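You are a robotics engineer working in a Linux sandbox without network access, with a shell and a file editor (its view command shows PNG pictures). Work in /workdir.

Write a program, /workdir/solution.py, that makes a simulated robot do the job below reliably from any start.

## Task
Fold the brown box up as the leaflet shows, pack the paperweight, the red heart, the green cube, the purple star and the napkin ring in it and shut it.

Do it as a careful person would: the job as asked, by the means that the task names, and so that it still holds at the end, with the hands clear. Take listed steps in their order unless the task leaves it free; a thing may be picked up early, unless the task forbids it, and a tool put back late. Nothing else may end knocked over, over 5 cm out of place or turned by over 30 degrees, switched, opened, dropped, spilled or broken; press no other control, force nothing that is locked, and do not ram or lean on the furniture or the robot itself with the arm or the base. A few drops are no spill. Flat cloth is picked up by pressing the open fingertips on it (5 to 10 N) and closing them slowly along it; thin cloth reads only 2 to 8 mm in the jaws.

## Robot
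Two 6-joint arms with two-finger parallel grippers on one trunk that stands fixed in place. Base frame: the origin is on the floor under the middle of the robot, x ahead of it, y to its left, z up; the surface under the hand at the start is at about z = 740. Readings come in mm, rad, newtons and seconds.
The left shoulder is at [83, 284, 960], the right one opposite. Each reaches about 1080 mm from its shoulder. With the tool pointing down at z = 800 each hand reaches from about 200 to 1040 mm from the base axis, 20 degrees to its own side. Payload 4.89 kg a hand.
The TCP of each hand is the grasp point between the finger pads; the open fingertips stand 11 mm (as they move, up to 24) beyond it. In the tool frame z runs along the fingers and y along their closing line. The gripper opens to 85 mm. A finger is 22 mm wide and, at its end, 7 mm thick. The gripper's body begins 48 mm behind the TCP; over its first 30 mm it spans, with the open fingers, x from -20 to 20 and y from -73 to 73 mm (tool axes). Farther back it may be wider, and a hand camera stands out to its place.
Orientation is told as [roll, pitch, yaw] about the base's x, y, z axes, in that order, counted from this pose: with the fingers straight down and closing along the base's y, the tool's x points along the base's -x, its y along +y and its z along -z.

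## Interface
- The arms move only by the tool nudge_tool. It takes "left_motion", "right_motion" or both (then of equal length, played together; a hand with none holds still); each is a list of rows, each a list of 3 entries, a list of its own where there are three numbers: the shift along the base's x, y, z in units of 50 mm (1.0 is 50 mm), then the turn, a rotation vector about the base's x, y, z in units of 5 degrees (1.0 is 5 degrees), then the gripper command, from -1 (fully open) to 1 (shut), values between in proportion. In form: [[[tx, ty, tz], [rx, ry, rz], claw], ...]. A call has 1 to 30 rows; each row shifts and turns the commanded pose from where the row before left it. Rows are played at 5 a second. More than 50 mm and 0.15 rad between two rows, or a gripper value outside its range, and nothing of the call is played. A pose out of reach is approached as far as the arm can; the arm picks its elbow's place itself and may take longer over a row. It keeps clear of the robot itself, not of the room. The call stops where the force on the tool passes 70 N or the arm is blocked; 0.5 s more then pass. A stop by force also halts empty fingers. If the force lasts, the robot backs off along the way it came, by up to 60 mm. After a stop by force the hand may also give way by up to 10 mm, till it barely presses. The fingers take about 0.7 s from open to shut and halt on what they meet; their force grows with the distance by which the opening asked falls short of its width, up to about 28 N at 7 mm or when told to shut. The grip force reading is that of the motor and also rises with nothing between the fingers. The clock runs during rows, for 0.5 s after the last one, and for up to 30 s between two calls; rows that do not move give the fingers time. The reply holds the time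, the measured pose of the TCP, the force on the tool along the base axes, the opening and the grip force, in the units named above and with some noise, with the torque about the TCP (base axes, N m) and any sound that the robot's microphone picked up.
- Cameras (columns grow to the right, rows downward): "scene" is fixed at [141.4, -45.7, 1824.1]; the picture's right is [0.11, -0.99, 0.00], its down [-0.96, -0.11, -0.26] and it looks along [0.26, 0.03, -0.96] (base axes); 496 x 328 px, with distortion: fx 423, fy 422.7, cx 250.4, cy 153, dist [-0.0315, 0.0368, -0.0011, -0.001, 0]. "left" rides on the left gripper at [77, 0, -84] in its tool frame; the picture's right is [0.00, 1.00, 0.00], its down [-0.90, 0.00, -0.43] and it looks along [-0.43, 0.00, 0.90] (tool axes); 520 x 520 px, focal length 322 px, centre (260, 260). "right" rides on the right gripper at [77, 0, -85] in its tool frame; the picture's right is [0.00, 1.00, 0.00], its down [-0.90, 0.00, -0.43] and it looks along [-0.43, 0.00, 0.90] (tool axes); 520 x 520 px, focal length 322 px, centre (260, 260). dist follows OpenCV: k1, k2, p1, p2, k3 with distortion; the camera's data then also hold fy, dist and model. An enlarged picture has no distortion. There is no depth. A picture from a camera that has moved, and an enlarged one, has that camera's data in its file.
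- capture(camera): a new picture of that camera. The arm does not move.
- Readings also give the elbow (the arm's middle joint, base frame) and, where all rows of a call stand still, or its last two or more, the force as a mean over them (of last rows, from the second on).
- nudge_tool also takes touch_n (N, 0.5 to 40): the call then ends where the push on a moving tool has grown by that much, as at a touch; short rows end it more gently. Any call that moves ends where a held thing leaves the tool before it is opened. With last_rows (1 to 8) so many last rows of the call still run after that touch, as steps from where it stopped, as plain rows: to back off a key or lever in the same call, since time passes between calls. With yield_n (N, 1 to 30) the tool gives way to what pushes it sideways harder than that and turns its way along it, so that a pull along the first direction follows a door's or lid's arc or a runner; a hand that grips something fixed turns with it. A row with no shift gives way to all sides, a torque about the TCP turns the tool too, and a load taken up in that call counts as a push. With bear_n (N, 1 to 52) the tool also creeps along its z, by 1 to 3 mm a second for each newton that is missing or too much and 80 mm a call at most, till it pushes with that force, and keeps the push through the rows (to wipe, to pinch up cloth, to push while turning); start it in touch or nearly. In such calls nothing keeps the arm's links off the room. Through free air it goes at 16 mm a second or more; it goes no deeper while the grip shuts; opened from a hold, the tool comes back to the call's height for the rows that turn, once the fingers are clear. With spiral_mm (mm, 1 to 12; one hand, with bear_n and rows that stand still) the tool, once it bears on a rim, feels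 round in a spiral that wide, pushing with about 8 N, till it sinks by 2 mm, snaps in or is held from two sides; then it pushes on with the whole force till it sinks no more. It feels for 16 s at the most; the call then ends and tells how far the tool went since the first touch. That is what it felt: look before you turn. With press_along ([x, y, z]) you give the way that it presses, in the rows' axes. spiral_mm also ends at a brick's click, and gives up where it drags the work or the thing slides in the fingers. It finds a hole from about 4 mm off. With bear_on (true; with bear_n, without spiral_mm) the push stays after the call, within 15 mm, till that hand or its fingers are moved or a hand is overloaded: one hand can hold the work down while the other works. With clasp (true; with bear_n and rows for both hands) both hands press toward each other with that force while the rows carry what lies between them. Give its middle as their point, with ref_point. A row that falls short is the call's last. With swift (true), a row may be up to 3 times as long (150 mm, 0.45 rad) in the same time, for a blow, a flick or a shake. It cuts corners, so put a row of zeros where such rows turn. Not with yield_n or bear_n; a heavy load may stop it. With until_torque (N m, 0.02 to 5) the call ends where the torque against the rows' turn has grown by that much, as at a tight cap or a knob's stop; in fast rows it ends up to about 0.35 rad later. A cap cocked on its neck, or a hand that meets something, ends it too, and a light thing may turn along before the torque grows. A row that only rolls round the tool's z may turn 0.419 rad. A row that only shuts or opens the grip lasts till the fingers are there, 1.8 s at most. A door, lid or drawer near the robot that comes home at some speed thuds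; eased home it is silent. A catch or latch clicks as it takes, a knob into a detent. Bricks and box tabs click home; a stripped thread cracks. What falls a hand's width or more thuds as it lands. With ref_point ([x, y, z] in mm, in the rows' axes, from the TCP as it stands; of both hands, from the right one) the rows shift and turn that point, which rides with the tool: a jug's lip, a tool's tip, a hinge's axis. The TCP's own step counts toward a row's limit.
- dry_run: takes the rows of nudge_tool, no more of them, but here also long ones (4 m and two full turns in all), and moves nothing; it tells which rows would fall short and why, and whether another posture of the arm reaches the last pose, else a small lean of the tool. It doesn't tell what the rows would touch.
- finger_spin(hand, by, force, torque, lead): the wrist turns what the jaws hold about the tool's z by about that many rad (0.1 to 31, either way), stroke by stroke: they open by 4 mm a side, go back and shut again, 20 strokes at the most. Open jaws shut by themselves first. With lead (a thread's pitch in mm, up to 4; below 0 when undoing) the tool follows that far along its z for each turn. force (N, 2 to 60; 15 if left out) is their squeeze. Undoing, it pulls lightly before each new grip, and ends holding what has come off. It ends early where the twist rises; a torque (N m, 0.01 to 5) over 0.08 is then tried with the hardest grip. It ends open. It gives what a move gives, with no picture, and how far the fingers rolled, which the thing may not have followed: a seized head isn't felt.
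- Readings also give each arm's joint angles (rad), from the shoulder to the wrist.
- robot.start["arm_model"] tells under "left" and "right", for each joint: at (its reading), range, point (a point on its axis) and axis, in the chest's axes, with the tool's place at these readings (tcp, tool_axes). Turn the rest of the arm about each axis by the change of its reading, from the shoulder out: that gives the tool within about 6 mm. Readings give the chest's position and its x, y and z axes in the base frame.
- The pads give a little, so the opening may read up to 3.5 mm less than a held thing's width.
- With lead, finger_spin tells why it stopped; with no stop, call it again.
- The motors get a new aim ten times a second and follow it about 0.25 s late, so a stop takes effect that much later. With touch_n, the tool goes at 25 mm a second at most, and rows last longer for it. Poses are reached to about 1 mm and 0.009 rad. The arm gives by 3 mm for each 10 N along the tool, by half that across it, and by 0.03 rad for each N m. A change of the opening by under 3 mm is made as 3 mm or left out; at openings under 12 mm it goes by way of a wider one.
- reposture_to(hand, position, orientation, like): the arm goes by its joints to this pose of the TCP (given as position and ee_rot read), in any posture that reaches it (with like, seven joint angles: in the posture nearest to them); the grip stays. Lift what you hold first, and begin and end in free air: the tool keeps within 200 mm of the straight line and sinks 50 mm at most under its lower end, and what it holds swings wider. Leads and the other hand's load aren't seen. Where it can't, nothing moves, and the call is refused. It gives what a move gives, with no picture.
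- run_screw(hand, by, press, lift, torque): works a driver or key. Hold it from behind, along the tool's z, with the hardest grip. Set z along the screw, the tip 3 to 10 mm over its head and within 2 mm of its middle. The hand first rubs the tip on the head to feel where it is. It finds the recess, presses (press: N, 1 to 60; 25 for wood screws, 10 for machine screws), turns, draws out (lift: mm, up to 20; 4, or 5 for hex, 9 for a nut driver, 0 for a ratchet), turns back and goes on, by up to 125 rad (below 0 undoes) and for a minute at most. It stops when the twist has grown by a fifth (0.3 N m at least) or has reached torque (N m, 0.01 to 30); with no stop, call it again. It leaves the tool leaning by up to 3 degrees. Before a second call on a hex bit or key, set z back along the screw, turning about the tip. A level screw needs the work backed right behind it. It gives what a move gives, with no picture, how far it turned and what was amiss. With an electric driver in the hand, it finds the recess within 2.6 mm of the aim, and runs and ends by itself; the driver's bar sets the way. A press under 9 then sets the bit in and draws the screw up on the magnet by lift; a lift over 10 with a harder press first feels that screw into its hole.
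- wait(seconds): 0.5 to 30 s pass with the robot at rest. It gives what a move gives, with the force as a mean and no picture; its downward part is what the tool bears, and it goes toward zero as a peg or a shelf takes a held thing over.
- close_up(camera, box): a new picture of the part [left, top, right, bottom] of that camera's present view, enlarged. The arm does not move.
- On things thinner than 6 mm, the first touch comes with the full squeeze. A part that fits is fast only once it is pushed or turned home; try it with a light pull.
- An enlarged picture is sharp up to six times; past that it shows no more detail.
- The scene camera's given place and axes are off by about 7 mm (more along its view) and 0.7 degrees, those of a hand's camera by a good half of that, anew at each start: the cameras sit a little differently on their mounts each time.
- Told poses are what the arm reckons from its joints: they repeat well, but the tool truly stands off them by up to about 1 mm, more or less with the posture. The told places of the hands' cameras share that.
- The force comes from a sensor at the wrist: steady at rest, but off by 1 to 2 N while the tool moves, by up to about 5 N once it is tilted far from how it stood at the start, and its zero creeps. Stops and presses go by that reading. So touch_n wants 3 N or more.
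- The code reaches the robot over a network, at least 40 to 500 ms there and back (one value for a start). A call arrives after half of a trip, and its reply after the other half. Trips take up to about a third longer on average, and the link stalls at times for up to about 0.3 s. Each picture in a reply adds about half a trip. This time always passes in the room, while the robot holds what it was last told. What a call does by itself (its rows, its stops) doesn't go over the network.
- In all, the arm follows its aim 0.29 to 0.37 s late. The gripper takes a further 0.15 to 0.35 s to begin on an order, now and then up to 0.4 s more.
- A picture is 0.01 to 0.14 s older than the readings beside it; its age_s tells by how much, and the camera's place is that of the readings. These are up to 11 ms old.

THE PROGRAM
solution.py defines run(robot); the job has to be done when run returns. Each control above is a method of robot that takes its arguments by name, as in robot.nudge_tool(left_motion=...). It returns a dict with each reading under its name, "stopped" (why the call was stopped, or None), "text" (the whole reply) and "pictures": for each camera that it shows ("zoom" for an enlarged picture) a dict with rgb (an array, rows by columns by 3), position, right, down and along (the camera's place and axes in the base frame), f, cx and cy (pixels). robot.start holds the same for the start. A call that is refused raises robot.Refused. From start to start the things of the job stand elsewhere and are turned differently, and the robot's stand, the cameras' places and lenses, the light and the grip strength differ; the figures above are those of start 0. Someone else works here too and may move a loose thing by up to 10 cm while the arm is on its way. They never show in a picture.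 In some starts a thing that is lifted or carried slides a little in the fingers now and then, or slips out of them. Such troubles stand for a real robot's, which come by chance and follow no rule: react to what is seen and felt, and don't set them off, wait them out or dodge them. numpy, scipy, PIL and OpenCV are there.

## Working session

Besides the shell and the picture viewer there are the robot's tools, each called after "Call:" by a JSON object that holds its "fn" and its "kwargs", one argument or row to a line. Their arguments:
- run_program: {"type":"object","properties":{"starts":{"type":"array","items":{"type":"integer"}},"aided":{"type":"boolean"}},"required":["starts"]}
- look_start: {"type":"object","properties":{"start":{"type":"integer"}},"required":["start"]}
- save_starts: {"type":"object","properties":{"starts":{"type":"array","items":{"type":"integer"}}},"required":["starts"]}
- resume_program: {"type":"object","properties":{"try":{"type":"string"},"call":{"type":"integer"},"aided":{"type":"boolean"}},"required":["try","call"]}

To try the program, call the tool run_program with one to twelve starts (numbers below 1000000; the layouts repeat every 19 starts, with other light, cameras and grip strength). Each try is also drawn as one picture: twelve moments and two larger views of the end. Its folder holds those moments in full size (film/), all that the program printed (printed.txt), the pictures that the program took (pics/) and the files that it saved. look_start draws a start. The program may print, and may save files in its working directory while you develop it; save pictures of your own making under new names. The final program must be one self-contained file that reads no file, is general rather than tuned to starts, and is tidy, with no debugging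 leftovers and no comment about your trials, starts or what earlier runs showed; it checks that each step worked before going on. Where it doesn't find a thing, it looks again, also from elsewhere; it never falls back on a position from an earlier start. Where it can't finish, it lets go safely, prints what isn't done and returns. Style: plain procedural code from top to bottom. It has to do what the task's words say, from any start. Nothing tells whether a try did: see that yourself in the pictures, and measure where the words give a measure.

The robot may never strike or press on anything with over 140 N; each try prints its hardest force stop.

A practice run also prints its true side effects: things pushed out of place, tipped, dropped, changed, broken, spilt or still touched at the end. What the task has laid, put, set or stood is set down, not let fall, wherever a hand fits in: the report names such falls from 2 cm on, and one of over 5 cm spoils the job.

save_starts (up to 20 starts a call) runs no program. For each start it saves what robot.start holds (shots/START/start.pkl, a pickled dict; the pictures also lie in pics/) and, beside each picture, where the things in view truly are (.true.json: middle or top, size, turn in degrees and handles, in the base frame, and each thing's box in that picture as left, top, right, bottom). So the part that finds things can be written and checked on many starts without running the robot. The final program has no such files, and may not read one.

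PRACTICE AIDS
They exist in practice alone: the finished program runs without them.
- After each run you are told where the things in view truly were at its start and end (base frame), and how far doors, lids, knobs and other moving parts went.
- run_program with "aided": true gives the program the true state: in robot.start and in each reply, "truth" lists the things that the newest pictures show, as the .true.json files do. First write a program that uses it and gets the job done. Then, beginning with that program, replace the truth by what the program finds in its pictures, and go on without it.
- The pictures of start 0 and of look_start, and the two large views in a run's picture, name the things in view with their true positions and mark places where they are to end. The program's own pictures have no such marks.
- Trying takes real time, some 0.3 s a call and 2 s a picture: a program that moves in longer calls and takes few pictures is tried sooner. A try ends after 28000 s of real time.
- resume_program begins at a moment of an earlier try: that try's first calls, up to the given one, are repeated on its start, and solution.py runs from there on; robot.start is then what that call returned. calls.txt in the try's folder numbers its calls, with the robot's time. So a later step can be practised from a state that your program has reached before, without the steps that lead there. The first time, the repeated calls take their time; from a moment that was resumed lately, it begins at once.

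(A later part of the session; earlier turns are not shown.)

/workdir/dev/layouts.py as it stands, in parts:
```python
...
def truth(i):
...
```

```bash
cd /workdir && ls && ls dev && cat dev/lib.py
```

```text
dev
pics
runs
shots
solution.py
start0
view
close_ok.py
e1.py
e10.py
e2.py
e3.py
e4.py
e5.py
e6.py
e7.py
e8.py
e9.py
grip.py
layouts.py
lib.py
ortho.py
sheet.py
world.py
import numpy as np
import cv2
from scipy.spatial.transform import Rotation as Rot

R_DOWN = np.diag([-1.0, 1.0, -1.0])
HANDS = ('left', 'right')
S = {}

def rx(d): return Rot.from_euler('x', d, degrees=True).as_matrix()
def ry(d): return Rot.from_euler('y', d, degrees=True).as_matrix()
def rz(d): return Rot.from_euler('z', d, degrees=True).as_matrix()
def rv(axis, d): return Rot.from_rotvec(np.radians(d) * np.asarray(axis, float) / np.linalg.norm(axis)).as_matrix()
def V(*a): return np.array(a, float)

def note(r):
    if 'left_position' in r:
        S['r'] = r
    if 'truth' in r:
        for t in r['truth']:
            S['T'][t['name']] = dict(t, )
        S['lastT'] = r['truth']
    return r

def begin(robot):
    S['robot'] = robot; S['T'] = {}
    note(robot.start)
    if 'left_position' not in robot.start or 'brown box' not in S['T']:
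        note(robot.wait(seconds=0.5)); snap('scene')
    S['w'] = {h: S['r'][h + '_width'] for h in HANDS}
    S['cmd'] = {h: pose(h) for h in HANDS}
    for h in HANDS:
        if S['w'][h] > 84: S['w'][h] = 85
        if S['w'][h] < 2: S['w'][h] = 0

def pose(h):
    r = S['r']
    return np.array(r[h + '_position'], float), Rot.from_euler('xyz', r[h + '_ee_rot']).as_matrix() @ R_DOWN

def force(h): return np.array(S['r'][h + '_ft_force'], float)
def claw(w): return float(np.clip(1 - 2 * w / 85.0, -1, 1))

def rows_for(h, way, step=40.0, turn=7.5):
    """way: list of (p, R, w[, n])"""
    p, R = S['cmd'][h]; w = S['w'][h]
    rows = []
    for item in way:
        q, Q, w2 = item[:3]
        q = p if q is None else np.asarray(q, float); Q = R if Q is None else Q; w2 = w if w2 is None else w2
        d = q - p; a = Rot.from_matrix(Q @ R.T).as_rotvec(degrees=True)
        n = max(1, int(np.ceil(np.linalg.norm(d) / step)), int(np.ceil(np.linalg.norm(a) / turn)), item[3] if len(item) > 3 else 1)
        for i in range(n):
            rows.append([list(d / n / 50), list(a / n / 5), claw(w + (w2 - w) * (i + 1) / n)])
        p, R, w = q, Q, w2
    S['w'][h] = w; S['cmd'][h] = (p, R)
    return rows

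def move(left=None, right=None, step=40.0, turn=7.5, **kw):
    m = {}
    for h, way in (('left', left), ('right', right)):
        if way is not None: m[h] = rows_for(h, way, step, turn)
    n = max(len(v) for v in m.values())
    for h, v in m.items():
        v += [[[0, 0, 0], [0, 0, 0], v[-1][2]]] * (n - len(v))
    goal = {h: (*S['cmd'][h], S['w'][h]) for h in m}
    for i in range(0, n, 30):
        r = note(S['robot'].nudge_tool(**{h + '_motion': v[i:i + 30] for h, v in m.items()}, **kw))
        for l in r['text'].split('\n'):
            if 'click' in l or 'thud' in l or 'sound' in l: print('   SOUND', l[:150])
        if r['stopped']:
            if 'as much as was asked' not in r['stopped']: print('   STOP:', r['stopped'][:70])
            break
    for h in m:
        e = np.linalg.norm(pose(h)[0] - S['cmd'][h][0]); a = np.degrees(Rot.from_matrix(pose(h)[1] @ S['cmd'][h][1].T).magnitude())
        if not r['stopped'] and (e > 20 or a > 5): print('   SHORT', h, round(e), round(a), r['text'][-300:].replace('\n', ' ') if 0 else '')
    if r['stopped'] or 'bear_n' in kw or 'yield_n' in kw:
        for h in m: S['cmd'][h] = pose(h)
    if r['stopped'] and 'left the tool' in r['stopped']:
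        return move(**{h: [goal[h] + (3,)] for h in m}, **kw)
    return r

def go(h, *way, **kw): return move(**{h: list(way)}, **kw)

def snap(cam): return note(S['robot'].capture(camera=cam))['pictures'][cam]
def zoom(cam, box): return note(S['robot'].close_up(camera=cam, box=[int(b) for b in box]))['pictures']['zoom']

def project(pic, P):
    d = np.asarray(P, float) - pic['position']
    z = d @ pic['along']; x = d @ pic['right'] / z; y = d @ pic['down'] / z
    if 'dist' in pic:
        k1, k2, p1, p2, k3 = pic['dist']; r2 = x * x + y * y; g = 1 + r2 * (k1 + r2 * (k2 + r2 * k3))
        x, y = x * g + 2 * p1 * x * y + p2 * (r2 + 2 * x * x), y * g + p1 * (r2 + 2 * y * y) + 2 * p2 * x * y
    return np.stack([pic['cx'] + pic['f'] * x, pic['cy'] + pic.get('fy', pic['f']) * y], -1)

def true_frame():
    t = S['T']
    b = t['brown box']; th = b['yaw'] - 180
    S['o'] = V(b['centre'][0], b['centre'][1], 740); S['B'] = rz(th)

def W(u, v, z): return S['o'] + S['B'] @ V(u, v, z)
def toB(p): return S['B'].T @ (np.asarray(p, float) - S['o'])
def angles(): return {t['name'][10:]: t['now'] for t in S['lastT'] if 'moves' in t}
def show(h, tag=''):
    p, R = pose(h)
    print(tag, h[0], 'tip', fmt(tipB(h)), 'err', fmt(S['B'].T @ (p - S['cmd'][h][0])), 'F', fmt(S['B'].T @ force(h)), 'w', S['r'][h + '_width'])
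def fmt(v): return '(' + ' '.join('%.1f' % x for x in v) + ')'

def tip_len(w): return 11.0 + np.sqrt(57.5 ** 2 - (w / 2 - 5.7) ** 2) - 44.1
def tool(yaw, pitch=0.0, roll=0.0):
    """box-frame orientation: yaw about z; pitch about tool y (tip toward -x tool for +), roll about tool x"""
    return S['B'] @ rz(yaw) @ R_DOWN @ ry(-pitch) @ rx(roll)
def at(uvz, R, w=0.0, off=(0, 0)):
    """way point that puts the tip point (off in tool x, y) at uvz"""
    return (W(*uvz) - R @ V(off[0], off[1], tip_len(w)), R, w)
def tipB(h, off=(0, 0)):
    p, R = pose(h); return toB(p + R @ V(off[0], off[1], tip_len(S['w'][h])))
def rel(h, du, dv, dz, n=1, w=None): return (S['cmd'][h][0] + S['B'] @ V(du, dv, dz), None, w, n)
STILL = (None, None, None, 3)
def look(tag='', size=300, c=(0, -30, 30)):
    sc = S['robot'].start.get('pictures', {}).get('scene') or S.get('sc') or snap('scene')
    S['sc'] = sc
    q = project(sc, W(*c)); k = size / 2 * sc['f'] / np.linalg.norm(W(*c) - sc['position'])
    box = [max(0, q[0] - 1.5 * k), max(0, q[1] - k), min(496, q[0] + 1.5 * k), min(328, q[1] + k)]
    im = zoom('scene', box)['rgb'][..., ::-1].copy()
    cv2.putText(im, tag, (4, 16), 0, 0.55, (0, 255, 255), 2)
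    S['n'] = S.get('n', 0) + 1
    cv2.imwrite('look_%03d.png' % S['n'], im)
def ang(tag=''):
    snap('right')
    b = S['T']['brown box']
    print(tag, 'box', *toB(b['centre']).round(0).astype(int), int(b['yaw']), b['tilt'], '|', *['%s=%.0f' % (''.join(x[0] for x in k.split()).upper(), v) for k, v in sorted(angles().items()) if abs(v) > 1.5])

UP = V(0, 0, 1)
def FB(h): return S['B'].T @ force(h)
def aim(z, x):
    """tool orientation from its z and (roughly) x axes, both in the box frame"""
    z = np.asarray(z, float) / np.linalg.norm(z); x = np.asarray(x, float); x = x - (x @ z) * z; x /= np.linalg.norm(x)
    return S['B'] @ np.column_stack([x, np.cross(z, x), z])
def pad(R, d, w):
    """offset of the inner pad face of the finger that lies toward d"""
    return (0, np.sign(R[:, 1] @ S['B'] @ d) * w / 2)
def arc(h, d, n, r, a, t=1.35):
    c, s = np.cos(np.radians(a)), np.sin(np.radians(a))
    return h + r * (d * c + n * s) - t * (n * c - d * s)
def hold(hand, uv, away, n=35, w=85, lean=25):
    away = V(*away, 0)
    R = aim(-UP * np.cos(np.radians(lean)) - away * np.sin(np.radians(lean)), away)
    z = tipB(hand)[2]
    go(hand, at((*uv, max(z, 90)), R, w), at((*uv, 14), R, w))
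    go(hand, rel(hand, 0, 0, -14, 8), touch_n=4)
    go(hand, STILL, bear_n=n, bear_on=True, press_along=[0, 0, -1])
def push_edge(hand, d, N):
    for j in range(6):
        f = FB(hand) @ d
        if f > N: break
        go(hand, rel(hand, *(-d * np.clip((N + 1 - f) / 2.2, 1, 4))), STILL)
def lift(hand, h, d, L, cam, N=13, first=28, top=60, tilt=4):
    """raise a flat flap by its edge; ends with the flap's edge lying against the pad at `top` degrees"""
    R = aim(-UP * np.cos(np.radians(tilt)) - d * np.sin(np.radians(tilt)), cam); off = pad(R, d, 85)
    e = h + d * L; e[2] = 0
    go(hand, at(e + d * 6 + UP * max(20, tipB(hand)[2]), R, 85, off), at(e + d * 6 + UP * 5, R, 85, off))
    go(hand, rel(hand, 0, 0, -8, 6), touch_n=3)
    low = S['cmd'][hand][0]
    for k in range(4):
        go(hand, (low + S['B'] @ (-UP * 1.5), None, None), (low + S['B'] @ (-d * 10 - UP * 1.5), None, None, 3), STILL)
        push_edge(hand, d, N if k % 2 == 0 else N * 0.7)
        print('hook', fmt(tipB(hand, off)), fmt(FB(hand)), end=' ')
        p0 = S['cmd'][hand][0]
        a0 = 0 if k % 2 == 0 else 7
        go(hand, *[(p0 + S['B'] @ (arc(UP * 1.5, d, UP, L, a, 0) - arc(UP * 0, d, UP, L, a0, 0)), None, None) for a in np.linspace(a0, first if k % 2 == 0 else top, 8)[1:]])
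        print('->', fmt(tipB(hand, off)), fmt(FB(hand)), end=' '); ang()
        if k % 2 and FB(hand) @ d > 1.0: return R, off
        go(hand, (V(*low[:2], S['cmd'][hand][0][2]), None, None))
    raise RuntimeError('hook')
def sides(A=155):
    go('right', at((-100, -40, 200), tool(45), 85))
    hold('left', (0, 55), (0, 1), 40, w=30)
    for s in (-1, 1):
        d = V(s, 0, 0); h = V(s * 86.5, -35, 1.35)
        R, off = lift('right', h, d, 53, V(0, -1, 0))
        way = [at(arc(h, d, UP, 43, a), R, 85, off) for a in np.linspace(85, A, 8)]
        go('right', *way); S['robot'].wait(seconds=5); ang('held ' + fmt(FB('right')))
        go('right', *way[::-2], at(h + d * 20 + UP * 45, R, 85, off), at(h + d * 20 + UP * 80, R, 85, off)); ang('free')
def ear(hand, s, f, A=160):
    h = V(s * 86.5, f * 88.5, 14); d = V(0, f, 0); n = V(-s, 0, 0)
    R = aim(-UP, d)
    way = [at(arc(h, d, n, 40, a, 13), R, 0) for a in np.linspace(-45, A, 15)]
    start = arc(h, d, n, 40, -45, 13)
    go(hand, at(V(*start[:2], 80), R, 0), *way); S['robot'].wait(seconds=5); ang('held ' + fmt(FB(hand))); look('ear')
    back = arc(h, d, n, 42, 75, 15)
    go(hand, *way[:8:-1], at(back, R, 0), at(V(*back[:2], 80), R, 0)); ang('free')
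def let_go(hand, to):
    S['cmd'][hand] = pose(hand)
    go(hand, rel(hand, 0, 0, 15), rel(hand, 0, 0, 100)); go(hand, at(to, aim(-UP, V(0, np.sign(to[1]), 0)), S['w'][hand]))

def cam(hand, tag=''):
    im = snap(hand)['rgb'][..., ::-1].copy()[:344]
    cv2.putText(im, tag, (4, 16), 0, 0.55, (0, 255, 255), 2)
    S['n'] = S.get('n', 0) + 1
    cv2.imwrite('look_%03d.png' % S['n'], im)
def lean(deg, d, cam): return aim(-UP * np.cos(np.radians(deg)) - d * np.sin(np.radians(deg)), cam)

def true_frame2():
    snap('right'); t = S['T']
    b = V(*t['brown box']['centre']); l = V(*t['brown box lid']['centre'])
    th = np.degrees(np.arctan2(*(b - l)[1::-1])) - 90
    S['o'] = V(b[0], b[1], 740); S['B'] = rz(th)

def dire(e): return V(0, -np.cos(np.radians(e)), np.sin(np.radians(e)))
def lidpt(bw, e, s, d=0.0, u=0.0): return V(u, -91.5, 1.35) + 53.2 * dire(bw) + s * dire(e) + d * dire(e + 90)
def press(hand, p, away, n, lean_deg=35, cam=None):
    R = lean(lean_deg, away, away if cam is None else cam)
    go(hand, at(V(p[0], p[1], max(tipB(hand)[2], p[2] + 40)), R, 0), at(p + UP * 10, R, 0))
    go(hand, rel(hand, 0, 0, -14, 8), touch_n=4)
    go(hand, STILL, bear_n=n, bear_on=True, press_along=[0, 0, -1])
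```

```bash
cd /workdir && for f in e4 e5 e6 e7 close_ok e9 e10; do echo "=== $f"; cat dev/$f.py; done; echo; cat dev/layouts.py; cat dev/sheet.py
```

```text
=== e4

def run(robot):
    begin(robot); true_frame()
    d = V(0, 1, 0); h = V(0, 91.5, 1.35); c = V(-1, 0, 0)
    go('left', at((0, 170, 90), lean(4, d, c), 85))
    R, off = lift('left', h, d, 112, c, N=6, first=36, top=60)
    way = [at(arc(h, d, UP, 95, a), R, 85, off) for a in (70, 80, 90, 98)]
    go('left', *way); robot.wait(seconds=4); ang('up ' + fmt(FB('left')))
    go('left', *way[::-1], at(arc(h, d, UP, 125, 50), R, 85, off), rel('left', 0, 50, 60)); ang('free'); cam('right')
    R = lean(25, d, c); off = pad(R, -d, 85)
    go('left', at((0, 185, 130), R, 85, off), at(arc(h, d, UP, 98, 42, 8), R, 85, off), *[at(arc(h, d, UP, 98, a, 8), R, 85, off) for a in (55, 70, 80, 90)]); ang(fmt(FB('left')))
    H = V(0, 88, 54.5)
    for phi in (20, 40, 60, 80, 100, 115):
        go('left', at(arc(H, UP, -d, 42, phi, 8 - 7 * min(1, phi / 90)), R, 85, off) + (3,), STILL); ang('%d ' % phi + fmt(FB('left')))
    cam('right'); cam('left')
    for vi, zi, w, t in ((55, 30, 55, 20), (62, 27, 38, 15), (70, 25, 25, 8), (76, 25, 17, 4), (80, 25, 13, 0), (83.3, 25, 9, 0), (88, 25, 0, 0)):
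        R = lean(t, d, c)
        go('left', at((0, vi, zi), R, w, pad(R, -d, w)) + (4,), STILL); ang('w%d %.1f ' % (w, S['r']['left_width']) + fmt(FB('left')))
        if 'click' in S['r']['text']: print([l for l in S['r']['text'].split('\n') if 'click' in l])
    cam('right'); cam('left')
    go('left', at((0, 88, 25), R, 40) + (4,), STILL, at((0, 88, 90), R, 40)); ang('free'); cam('right'); cam('left')
=== e5

def run(robot):
    begin(robot); true_frame()
    S['w']['left'] = 0; S['w']['right'] = 30
    R = S['cmd']['left'][1]
    go('left', (None, None, 16, 2), STILL, at((0, 88, 25), R, 16), at((-40, 88, 25), R, 16), at((-40, 88, 25), R, 11), STILL); ang('w %.1f ' % S['r']['left_width'] + fmt(tipB('left')) + fmt(FB('left')))
    S['cmd']['right'] = pose('right')
    go('right', rel('right', 0, 0, 15), rel('right', 0, 0, 100))
    R = lean(35, V(1, 0, 0), V(0, -1, 0))
    go('right', at((60, -40, 120), R, 0), at((60, 87, 90), R, 0), at((60, 87, 70), R, 0))
    go('right', rel('right', 0, 0, -14, 8), touch_n=4); ang(fmt(tipB('right')) + fmt(FB('right')))
    for k in range(6):
        go('right', rel('right', 0, 0, -2.5, 2), STILL); ang(fmt(tipB('right')) + fmt(FB('right')))
    cam('left'); look()
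    go('right', rel('right', 0, 0, 70))
    go('left', (None, None, 40, 4), STILL, rel('left', 0, 0, 70)); ang('free'); cam('left')
=== e6

def run(robot):
    begin(robot); true_frame2()
    d = V(0, -1, 0); h = V(0, -317.7, 1.35); c = V(-1, 0, 0)
    go('right', at((0, -330, 100), lean(4, d, c), 85))
    R, off = lift('right', h, d, 43.8, c)
    way = [at(arc(h, d, UP, 36, a), R, 85, off) for a in np.linspace(85, 110, 3)]
    go('right', *way); S['robot'].wait(seconds=5); ang('held ' + fmt(FB('right')))
    go('right', *way[::-1], at(h + d * 40 + UP * 30, R, 85, off), at(h + d * 40 + UP * 80, R, 85, off)); ang('free')
    S['w']['left'] = 30; S['cmd']['left'] = pose('left')
    go('left', rel('left', 0, 0, 15), rel('left', 0, 0, 100))
    hold('left', (0, 30), (0, 1), 30, w=30)
    true_frame2()
    look(c=(0, -150, 30), size=400)
=== e7

def ebw():
    t = S['T']; l = toB(t['brown box lid']['centre']); L = t['brown box lid']['now']
    e = np.degrees(np.arctan2(l[2] - 1.35, -(l[1] + 91.5)))
    return 'BW~%.0f ' % (e - np.degrees(np.arctan2(86.5 * np.sin(np.radians(L)), 53.2 + 86.5 * np.cos(np.radians(L)))))
def run(robot):
    begin(robot); true_frame2()
    S['w']['left'] = 30
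    b = V(0, -1, 0)
    def peg(bw, e, s, ln, d=-8): 
        return at(lidpt(bw, e, s, d), lean(ln, b, V(0, 1, 1)), 0)
    R = lean(0, b, V(0, 1, 0))
    go('right', at((0, -340, 200), R, 0))
    R = lean(55, b, V(0, 1, 1))
    go('right', at((0, -345, 60), R, 0), at((0, -335, 12), R, 0), at((0, -295, 12), R, 0)); ang(fmt(FB('right')))
    for bw, e, s, ln in ((15, 20, 145, 55), (30, 42, 140, 55), (45, 60, 130, 55), (65, 82, 120, 50), (80, 100, 110, 40), (88, 115, 110, 30), (90, 125, 110, 20), (90, 135, 110, 10), (90, 143, 110, 0), (90, 150, 110, 0)):
        go('right', peg(bw, e, s, ln) + (3,), STILL); ang('%d ' % e + fmt(FB('right'))); print(ebw(), end='')
        if e == 125:
            S['cmd']['left'] = pose('left')
            go('left', rel('left', 0, 0, 15), rel('left', 0, 20, 60), rel('left', 0, 100, 70))
            R = lean(45, -b, -b)
            go('left', at((0, 105, 30), R, 0), at((0, 101, 30), R, 0))
    cam('right'); cam('left'); look()
=== close_ok

def run(robot):
    begin(robot); true_frame(); S['B'] = rz(9.3)
    S['w']['left'] = 30
    b = V(0, -1, 0)
    def peg(bw, e, s, ln, d=-8): 
        return at(lidpt(bw, e, s, d), lean(ln, b, V(0, 1, 1)), 0)
    robot.wait(seconds=4)
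    go('right', peg(80, 100, 110, 40), peg(60, 72, 110, 50), peg(40, 45, 110, 55), at((0, -300, 100), lean(55, b, V(0, 1, 1)), 0)); ang('free')
    S['cmd']['left'] = pose('left')
    go('left', rel('left', 0, 0, 15, w=0), STILL); go('left', rel('left', 0, 20, 80), rel('left', 0, 100, 90))
    RL = lean(60, -b, V(0, -1, 1))
    go('left', at((0, 130, 110), lean(20, -b, V(-1, 0, 0)), 0), at((0, 130, 110), RL, 0), at((0, 110, 40), RL, 0), at((0, 98, 40), RL, 0)); ang(fmt(FB('left')))
    def fin(bw, e, ln, s=75, d=-1.35):
        R = lean(ln, b, V(-1, 0, 0))
        return at(lidpt(bw, e, s, d), R, 85, pad(R, V(0, 1, 1), 85))
    go('right', at((0, -300, 170), lean(30, b, V(-1, 0, 0)), 85), fin(45, 50, 60, d=-30))
    for bw, e, ln in ((60, 75, 60), (80, 100, 60), (90, 120, 55), (90, 135, 48), (90, 145, 42), (90, 152, 38), (90, 159, 33)):
        go('right', fin(bw, e, ln) + (3,), STILL); ang('%d ' % e + fmt(FB('right')))
    cam('right'); cam('left'); look()
    go('left', at((0, 125, 45), RL, 0), at((0, 120, 90), RL, 0), at((0, 95, 90), RL, 0), at((0, 80, 86), RL, 0) + (5,), STILL); ang(fmt(FB('left')) + fmt(FB('right')))
    move(left=[at((0, 83, 68), RL, 0) + (5,), STILL], right=[fin(90, 168, 27) + (5,), STILL]); ang(fmt(FB('left')) + fmt(FB('right')))
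    cam('right'); cam('left'); look()
    go('left', rel('left', 0, 30, 15)); ang(fmt(FB('left')) + fmt(FB('right')))
    go('right', fin(90, 175, 20) + (5,), STILL); ang(fmt(FB('right')))
    go('right', fin(90, 181, 15) + (5,), STILL); ang(fmt(FB('right')))
    robot.wait(seconds=5)
    go('right', rel('right', 0, -10, 10, 3), rel('right', 0, -10, 100)); ang('free')
    for k in range(3): robot.wait(seconds=10); ang('later')
    cam('right'); cam('left'); look()
=== e9

def true_frame3():
    snap('right'); t = S['T']
    b = V(*t['brown box']['centre']); th = t['brown box']['yaw'] - 180
    S['o'] = V(b[0], b[1], 740); S['B'] = rz(th); print('box', b, (th + 180) % 360 - 180)
def run(robot):
    begin(robot); true_frame3()
    for yaw in (-90, 0, 90, 135):
        keep = dict(S['cmd']); w = dict(S['w'])
        R = rz(yaw) @ R_DOWN
        rows = rows_for('right', [(V(450, -400, 900), R, None)] + [(V(x, -400, 775), R, None) for x in range(400, 230, -10)], 4000, 400)
        r = robot.dry_run(right_motion=rows); print(yaw, r['text'][:700]); S['cmd'] = keep; S['w'] = w
    go('left', (V(500, 350, 1000), None, None))
    R = aim(-UP, V(0, -1, 0))
    go('right', at((0, 0, 100), R, 85), at((0, 0, 12), R, 85))
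    go('right', rel('right', 0, 0, -14, 8), touch_n=4)
    go('right', rel('right', 0, 0, -1.5), STILL); print(fmt(FB('right')))
    p0, R0 = S['cmd']['right']
    go('right', (p0 + V(0, -30, 0), R0, None, 5), STILL); print(fmt(FB('right'))); true_frame3()
    go('right', (p0 + V(0, -30, 0), rz(20) @ R0, None, 5), STILL); print(fmt(FB('right'))); true_frame3()
    go('right', (p0 + V(0, -70, 0), rz(41) @ R0, None, 8), STILL); print(fmt(FB('right'))); true_frame3()
    go('right', rel('right', 0, 0, 50))
=== e10

def run(robot):
    begin(robot); true_frame()
    park = {'left': V(380, 430, 1130), 'right': V(380, -520, 1130)}
    move(left=[(V(420, 200, 1216), R_DOWN, 85)], right=[(V(420, -200, 1216), R_DOWN, 85)])
    snap('right'); snap('left')
    for h, o in (('right', 'left'), ('left', 'right')):
        go(o, (park[o], R_DOWN, 85))
        for c, v, z in (((-1, 0), -70, 330), ((0, -1), -170, 300), ((0, 1), 20, 300), ((-1, 0), 60, 170)):
            if h == 'left' and v < -100: v = -100
            go(h, at((0, v, z), aim(-UP, V(*c, 0)), 85), STILL); snap(h)
        go(h, (park[h], R_DOWN, 85))

import json,pickle,sys,numpy as np
sys.path.insert(0,'/workdir/dev')
from lib import rz,V
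def truth(i):
    T={}
    for c in ['scene','left','right']:
        for t in json.load(open(f'/workdir/shots/{i}/pics/000_{c}.true.json'))['things']: T[t['name']]=t
    if 'small carrying board' not in T:
        p=T['paperweight']; c=V(*p['centre'])+rz(p['yaw'])@V(-39,88,0)
        T['small carrying board']=dict(centre=list(c),yaw=p['yaw'],size=[150,250,8])
    if 'box leaflet' not in T: T['box leaflet']=dict(centre=[860,-80,873],yaw=-90,size=[420,193,265])
    return T
HALF=[(64,206.5),(80.5,203.5),(84,151.7),(87.5,144.7),(89,147),(128,147),(138,127),(139.5,88.5),(139.5,-88.5),(138,-127),(128,-147),(89,-147),(82,-150),(105,-168),(126.5,-201),(126.5,-293),(82,-310),(82,-317.7),(77,-317.7),(66,-361.5)]
OUT=np.array(HALF+[(-u,v) for u,v in HALF[::-1]])
def rect(t):
    a,b=t['size'][:2]; return np.array([V(*t['centre'])+rz(t['yaw'])@V(x*a/2,y*b/2,0) for x,y in [(1,1),(1,-1),(-1,-1),(-1,1)]])
if __name__=='__main__':
    import cv2
    ims=[]
    for i in range(19):
        T=truth(i); b=T['brown box']; B=rz(b['yaw']-180); o=V(*b['centre'])
        if i==1: print((V(*T['small carrying board']['centre'])-T['paperweight']['centre'])@rz(T['paperweight']['yaw']))
        im=np.full((330,380,3),255,np.uint8)
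        px=lambda P:np.stack([170-P[...,1]*0.33,215-P[...,0]*0.33],-1).round().astype(np.int32)
        tb=lambda P:(np.asarray(P)-o)@B
        cv2.fillPoly(im,[px(OUT)],(120,170,210))
        res=[]
        for n in ['small carrying board','box leaflet']:
            q=tb(rect(T[n])); cv2.polylines(im,[px(q)],True,(0,0,0))
            for pt in ([(0,204),(-140,0),(140,0),(100,150),(-100,150)] if n[0]=='s' else [(140,-40),(140,60),(100,150),(100,-150),(0,-362)]):
                res.append(int(-cv2.pointPolygonTest(q[:,:2].astype(np.float32),pt,True)))
        for n in ['paperweight','red heart','green cube','purple star','napkin ring']:
            cv2.circle(im,tuple(px(tb(T[n]['centre']))),8,(0,0,200),1)
        for y in (420,-420): cv2.circle(im,tuple(px(tb(V(60,y,0)))),20,(200,100,0),2)
        cv2.putText(im,str(i),(5,20),0,0.7,(0,0,0),2); ims.append(im)
        print(i,'board',res[:5],'leaflet',res[5:])
    ims.append(im*0)
    cv2.imwrite('/workdir/view/a.png',np.vstack([np.hstack(ims[r:r+5]) for r in range(0,20,5)]))
import sys,glob,cv2,numpy as np
d=sorted(glob.glob('/workdir/runs/*'))[-1] if len(sys.argv)<2 or sys.argv[1]=='-' else glob.glob('/workdir/runs/%s*'%sys.argv[1])[0]
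fs=sorted(glob.glob(d+'/look_*.png'))
if len(sys.argv)>2: fs=[fs[i] for i in eval(sys.argv[2])]
ims=[cv2.resize(cv2.imread(f),(496,328)) for f in fs]
nc=3 if len(ims)>4 else 2
while len(ims)%nc: ims.append(ims[0]*0)
cv2.imwrite('/workdir/view/s.png',np.vstack([np.hstack(ims[i:i+nc]) for i in range(0,len(ims),nc)]))
print(d,len(fs))
```

View /workdir/start0/pics/000_scene.png

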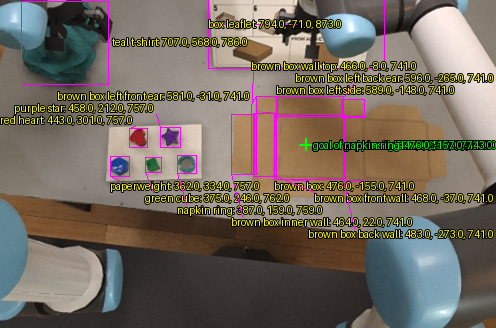

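```bash
cd /workdir && cat dev/world.py dev/grip.py | head -80; python3 dev/world.py; ls view; python3 - <<'E'
import sys; sys.path.insert(0,'dev')
from layouts import *
for i in range(19):
    T=truth(i); b=T['brown box']; l=T['box leaflet']; c=T['small carrying board']
    print(i,b['centre'],(b['yaw']-180+180)%360-180,'leaf',l['centre'],l['yaw'],'board',np.round(c['centre']),c['yaw'])
E
```

```text
import sys; sys.path.insert(0,'/workdir/dev')
from layouts import *
import cv2
ims=[]
for i in range(19):
    T=truth(i); b=T['brown box']; B=rz(b['yaw']-180); o=V(*b['centre'])
    im=np.full((290,380,3),255,np.uint8)
    px=lambda P:np.stack([190-P[...,1]*0.28,285-P[...,0]*0.28],-1).round().astype(np.int32)
    cv2.fillPoly(im,[px(np.c_[OUT,OUT[:,0]*0]@B.T+o)],(120,170,210))
    for n in ['small carrying board','box leaflet']:
        cv2.polylines(im,[px(rect(T[n]))],True,(0,0,0))
    for n in ['paperweight','red heart','green cube','purple star','napkin ring']:
        cv2.circle(im,tuple(px(V(*T[n]['centre']))),7,(0,0,200),1)
    for y in (420,-420): cv2.circle(im,tuple(px(V(60,y,0))),18,(200,100,0),2)
    cv2.line(im,tuple(px(V(200,700,0))),tuple(px(V(200,-700,0))),(150,150,150))
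    cv2.putText(im,str(i),(5,20),0,0.7,(0,0,0),2); cv2.rectangle(im,(0,0),(379,289),(0,0,0)); ims.append(im)
    l=T['box leaflet']; d=T['small carrying board']
    print(i,'box',b['centre'][:2],(b['yaw']-180+180)%360-180,'leaf',l['centre'][:2],l['yaw'],'board',np.round(d['centre'][:2]),d['yaw'],[k for k in T if not k.startswith('brown') and k not in ('paperweight','red heart','green cube','purple star','napkin ring','box leaflet','small carrying board')])
ims.append(im*0)
cv2.imwrite('/workdir/view/a.png',np.vstack([np.hstack(ims[r:r+5]) for r in range(0,20,5)]))
import sys,pickle,glob; sys.path.insert(0,'dev')
from lib import *
out=pickle.load(open(sorted(glob.glob('runs/*/grip.pkl'))[-1],'rb'))
rows=[[],[]]
for yaw,w,(p,R),a,b in out:
    for k,(pic,half,zc,st) in enumerate([(a,130,-80,20),(b,35,5,5)]):
        n=450; s=np.linspace(-half,half,n); X,Z=np.meshgrid(s,s+zc)
        ax=R[:,0] if yaw==0 else R[:,1]
        P=p+X[...,None]*ax+Z[...,None]*R[:,2]
        uv=project(pic,P).astype(np.float32)
        im=cv2.remap(pic['rgb'],uv[...,0],uv[...,1],cv2.INTER_CUBIC)
        im=(255*(im/255.)**0.55).astype(np.uint8)[...,::-1].copy()
        for t in range(-200,200,st):
            x=int((t+half)/2/half*n); cv2.line(im,(x,0),(x,6),(0,255,255)); 
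            if t%(2*st)==0: cv2.putText(im,str(t),(x-10,18),0,0.35,(0,255,255))
            y=int((t-zc+half)/2/half*n); cv2.line(im,(0,y),(6,y),(0,255,255)); cv2.putText(im,str(t),(8,y+4),0,0.35,(0,255,255))
        rows[k].append(im)
cv2.imwrite('view/a.png',np.vstack([np.hstack(r) for r in rows]))
0 box [476.0, -155.0] 4.0 leaf [794.0, -71.0] -85.0 board [413. 252.] -172.0 ['teal t-shirt']
1 box [503.0, -208.0] -19.0 leaf [857.0, -128.0] -108.0 board [457. 191.] -144.0 ['teal t-shirt']
2 box [414.0, -248.0] 11.0 leaf [806.0, -243.0] -100.0 board [444. 124.] 128.0 []
3 box [436.0, -164.0] 8.0 leaf [791.0, -82.0] -93.0 board [427. 210.] 46.0 ['teal t-shirt']
4 box [436.0, -138.0] -7.0 leaf [757.0, -275.0] -84.0 board [584. 131.] -144.0 ['teal t-shirt']
5 box [496.0, -262.0] -25.0 leaf [793.0, -172.0] -84.0 board [542. 173.] 178.0 []
6 box [458.0, -176.0] -20.0 leaf [733.0, -212.0] -99.0 board [357. 228.] 26.0 ['teal t-shirt']
7 box [477.0, 54.0] -2.0 leaf [780.0, -109.0] -92.0 board [596. 321.] 70.0 []
8 box [455.0, -165.0] -15.0 leaf [817.0, -134.0] -83.0 board [406. 159.] 89.0 ['teal t-shirt']
9 box [404.0, -183.0] 7.0 leaf [875.0, -83.0] -101.0 board [452. 132.] -77.0 []
10 box [499.0, -239.0] -25.0 leaf [797.0, -198.0] -77.0 board [365. 179.] -8.0 []
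11 box [440.0, -99.0] 32.0 leaf [860, -80] -90 board [572. 231.] -79.0 ['teal t-shirt']
12 box [326.0, -185.0] -3.0 leaf [827.0, -176.0] -92.0 board [497. 135.] -124.0 ['teal t-shirt']
13 box [550.0, -73.0] 26.0 leaf [911.0, -7.0] -103.0 board [476. 294.] 106.0 []
14 box [475.0, -246.0] 26.0 leaf [790.0, -206.0] -86.0 board [425. 132.] -9.0 []
15 box [428.0, -198.0] -33.0 leaf [798.0, -90.0] -88.0 board [503. 205.] 68.0 ['teal t-shirt']
16 box [422.0, -279.0] 15.0 leaf [735.0, -203.0] -81.0 board [611. 198.] -165.0 ['teal t-shirt']
17 box [374.0, -252.0] 21.0 leaf [706.0, -248.0] -90.0 board [514. 146.] 75.0 ['teal t-shirt']
18 box [501.0, -143.0] -34.0 leaf [860, -80] -90 board [595. 227.] -17.0 ['teal t-shirt']
a.png
all0.png
all1.png
ortho.png
s.png
0 [476.0, -155.0, 741.0] 4.0 leaf [794.0, -71.0, 873.0] -85.0 board [413. 252. 757.] -172.0
1 [503.0, -208.0, 741.0] -19.0 leaf [857.0, -128.0, 873.0] -108.0 board [457. 191. 744.] -144.0
2 [414.0, -248.0, 741.0] 11.0 leaf [806.0, -243.0, 873.0] -100.0 board [444. 124. 744.] 128.0
3 [436.0, -164.0, 741.0] 8.0 leaf [791.0, -82.0, 873.0] -93.0 board [427. 210. 757.] 46.0
4 [436.0, -138.0, 741.0] -7.0 leaf [757.0, -275.0, 873.0] -84.0 board [584. 131. 744.] -144.0
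5 [496.0, -262.0, 741.0] -25.0 leaf [793.0, -172.0, 873.0] -84.0 board [542. 173. 744.] 178.0
6 [458.0, -176.0, 741.0] -20.0 leaf [733.0, -212.0, 873.0] -99.0 board [357. 228. 757.] 26.0
7 [477.0, 54.0, 741.0] -2.0 leaf [780.0, -109.0, 873.0] -92.0 board [596. 321. 757.] 70.0
8 [455.0, -165.0, 741.0] -15.0 leaf [817.0, -134.0, 873.0] -83.0 board [406. 159. 757.] 89.0
9 [404.0, -183.0, 741.0] 7.0 leaf [875.0, -83.0, 873.0] -101.0 board [452. 132. 744.] -77.0
10 [499.0, -239.0, 741.0] -25.0 leaf [797.0, -198.0, 873.0] -77.0 board [365. 179. 744.] -8.0
11 [440.0, -99.0, 741.0] 32.0 leaf [860, -80, 873] -90 board [572. 231. 744.] -79.0
12 [326.0, -185.0, 741.0] -3.0 leaf [827.0, -176.0, 873.0] -92.0 board [497. 135. 744.] -124.0
13 [550.0, -73.0, 741.0] 26.0 leaf [911.0, -7.0, 873.0] -103.0 board [476. 294. 744.] 106.0
14 [475.0, -246.0, 741.0] 26.0 leaf [790.0, -206.0, 873.0] -86.0 board [425. 132. 744.] -9.0
15 [428.0, -198.0, 741.0] -33.0 leaf [798.0, -90.0, 873.0] -88.0 board [503. 205. 744.] 68.0
16 [422.0, -279.0, 741.0] 15.0 leaf [735.0, -203.0, 873.0] -81.0 board [611. 198. 744.] -165.0
17 [374.0, -252.0, 741.0] 21.0 leaf [706.0, -248.0, 873.0] -90.0 board [514. 146. 744.] 75.0
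18 [501.0, -143.0, 741.0] -34.0 leaf [860, -80, 873] -90 board [595. 227. 744.] -17.0
```

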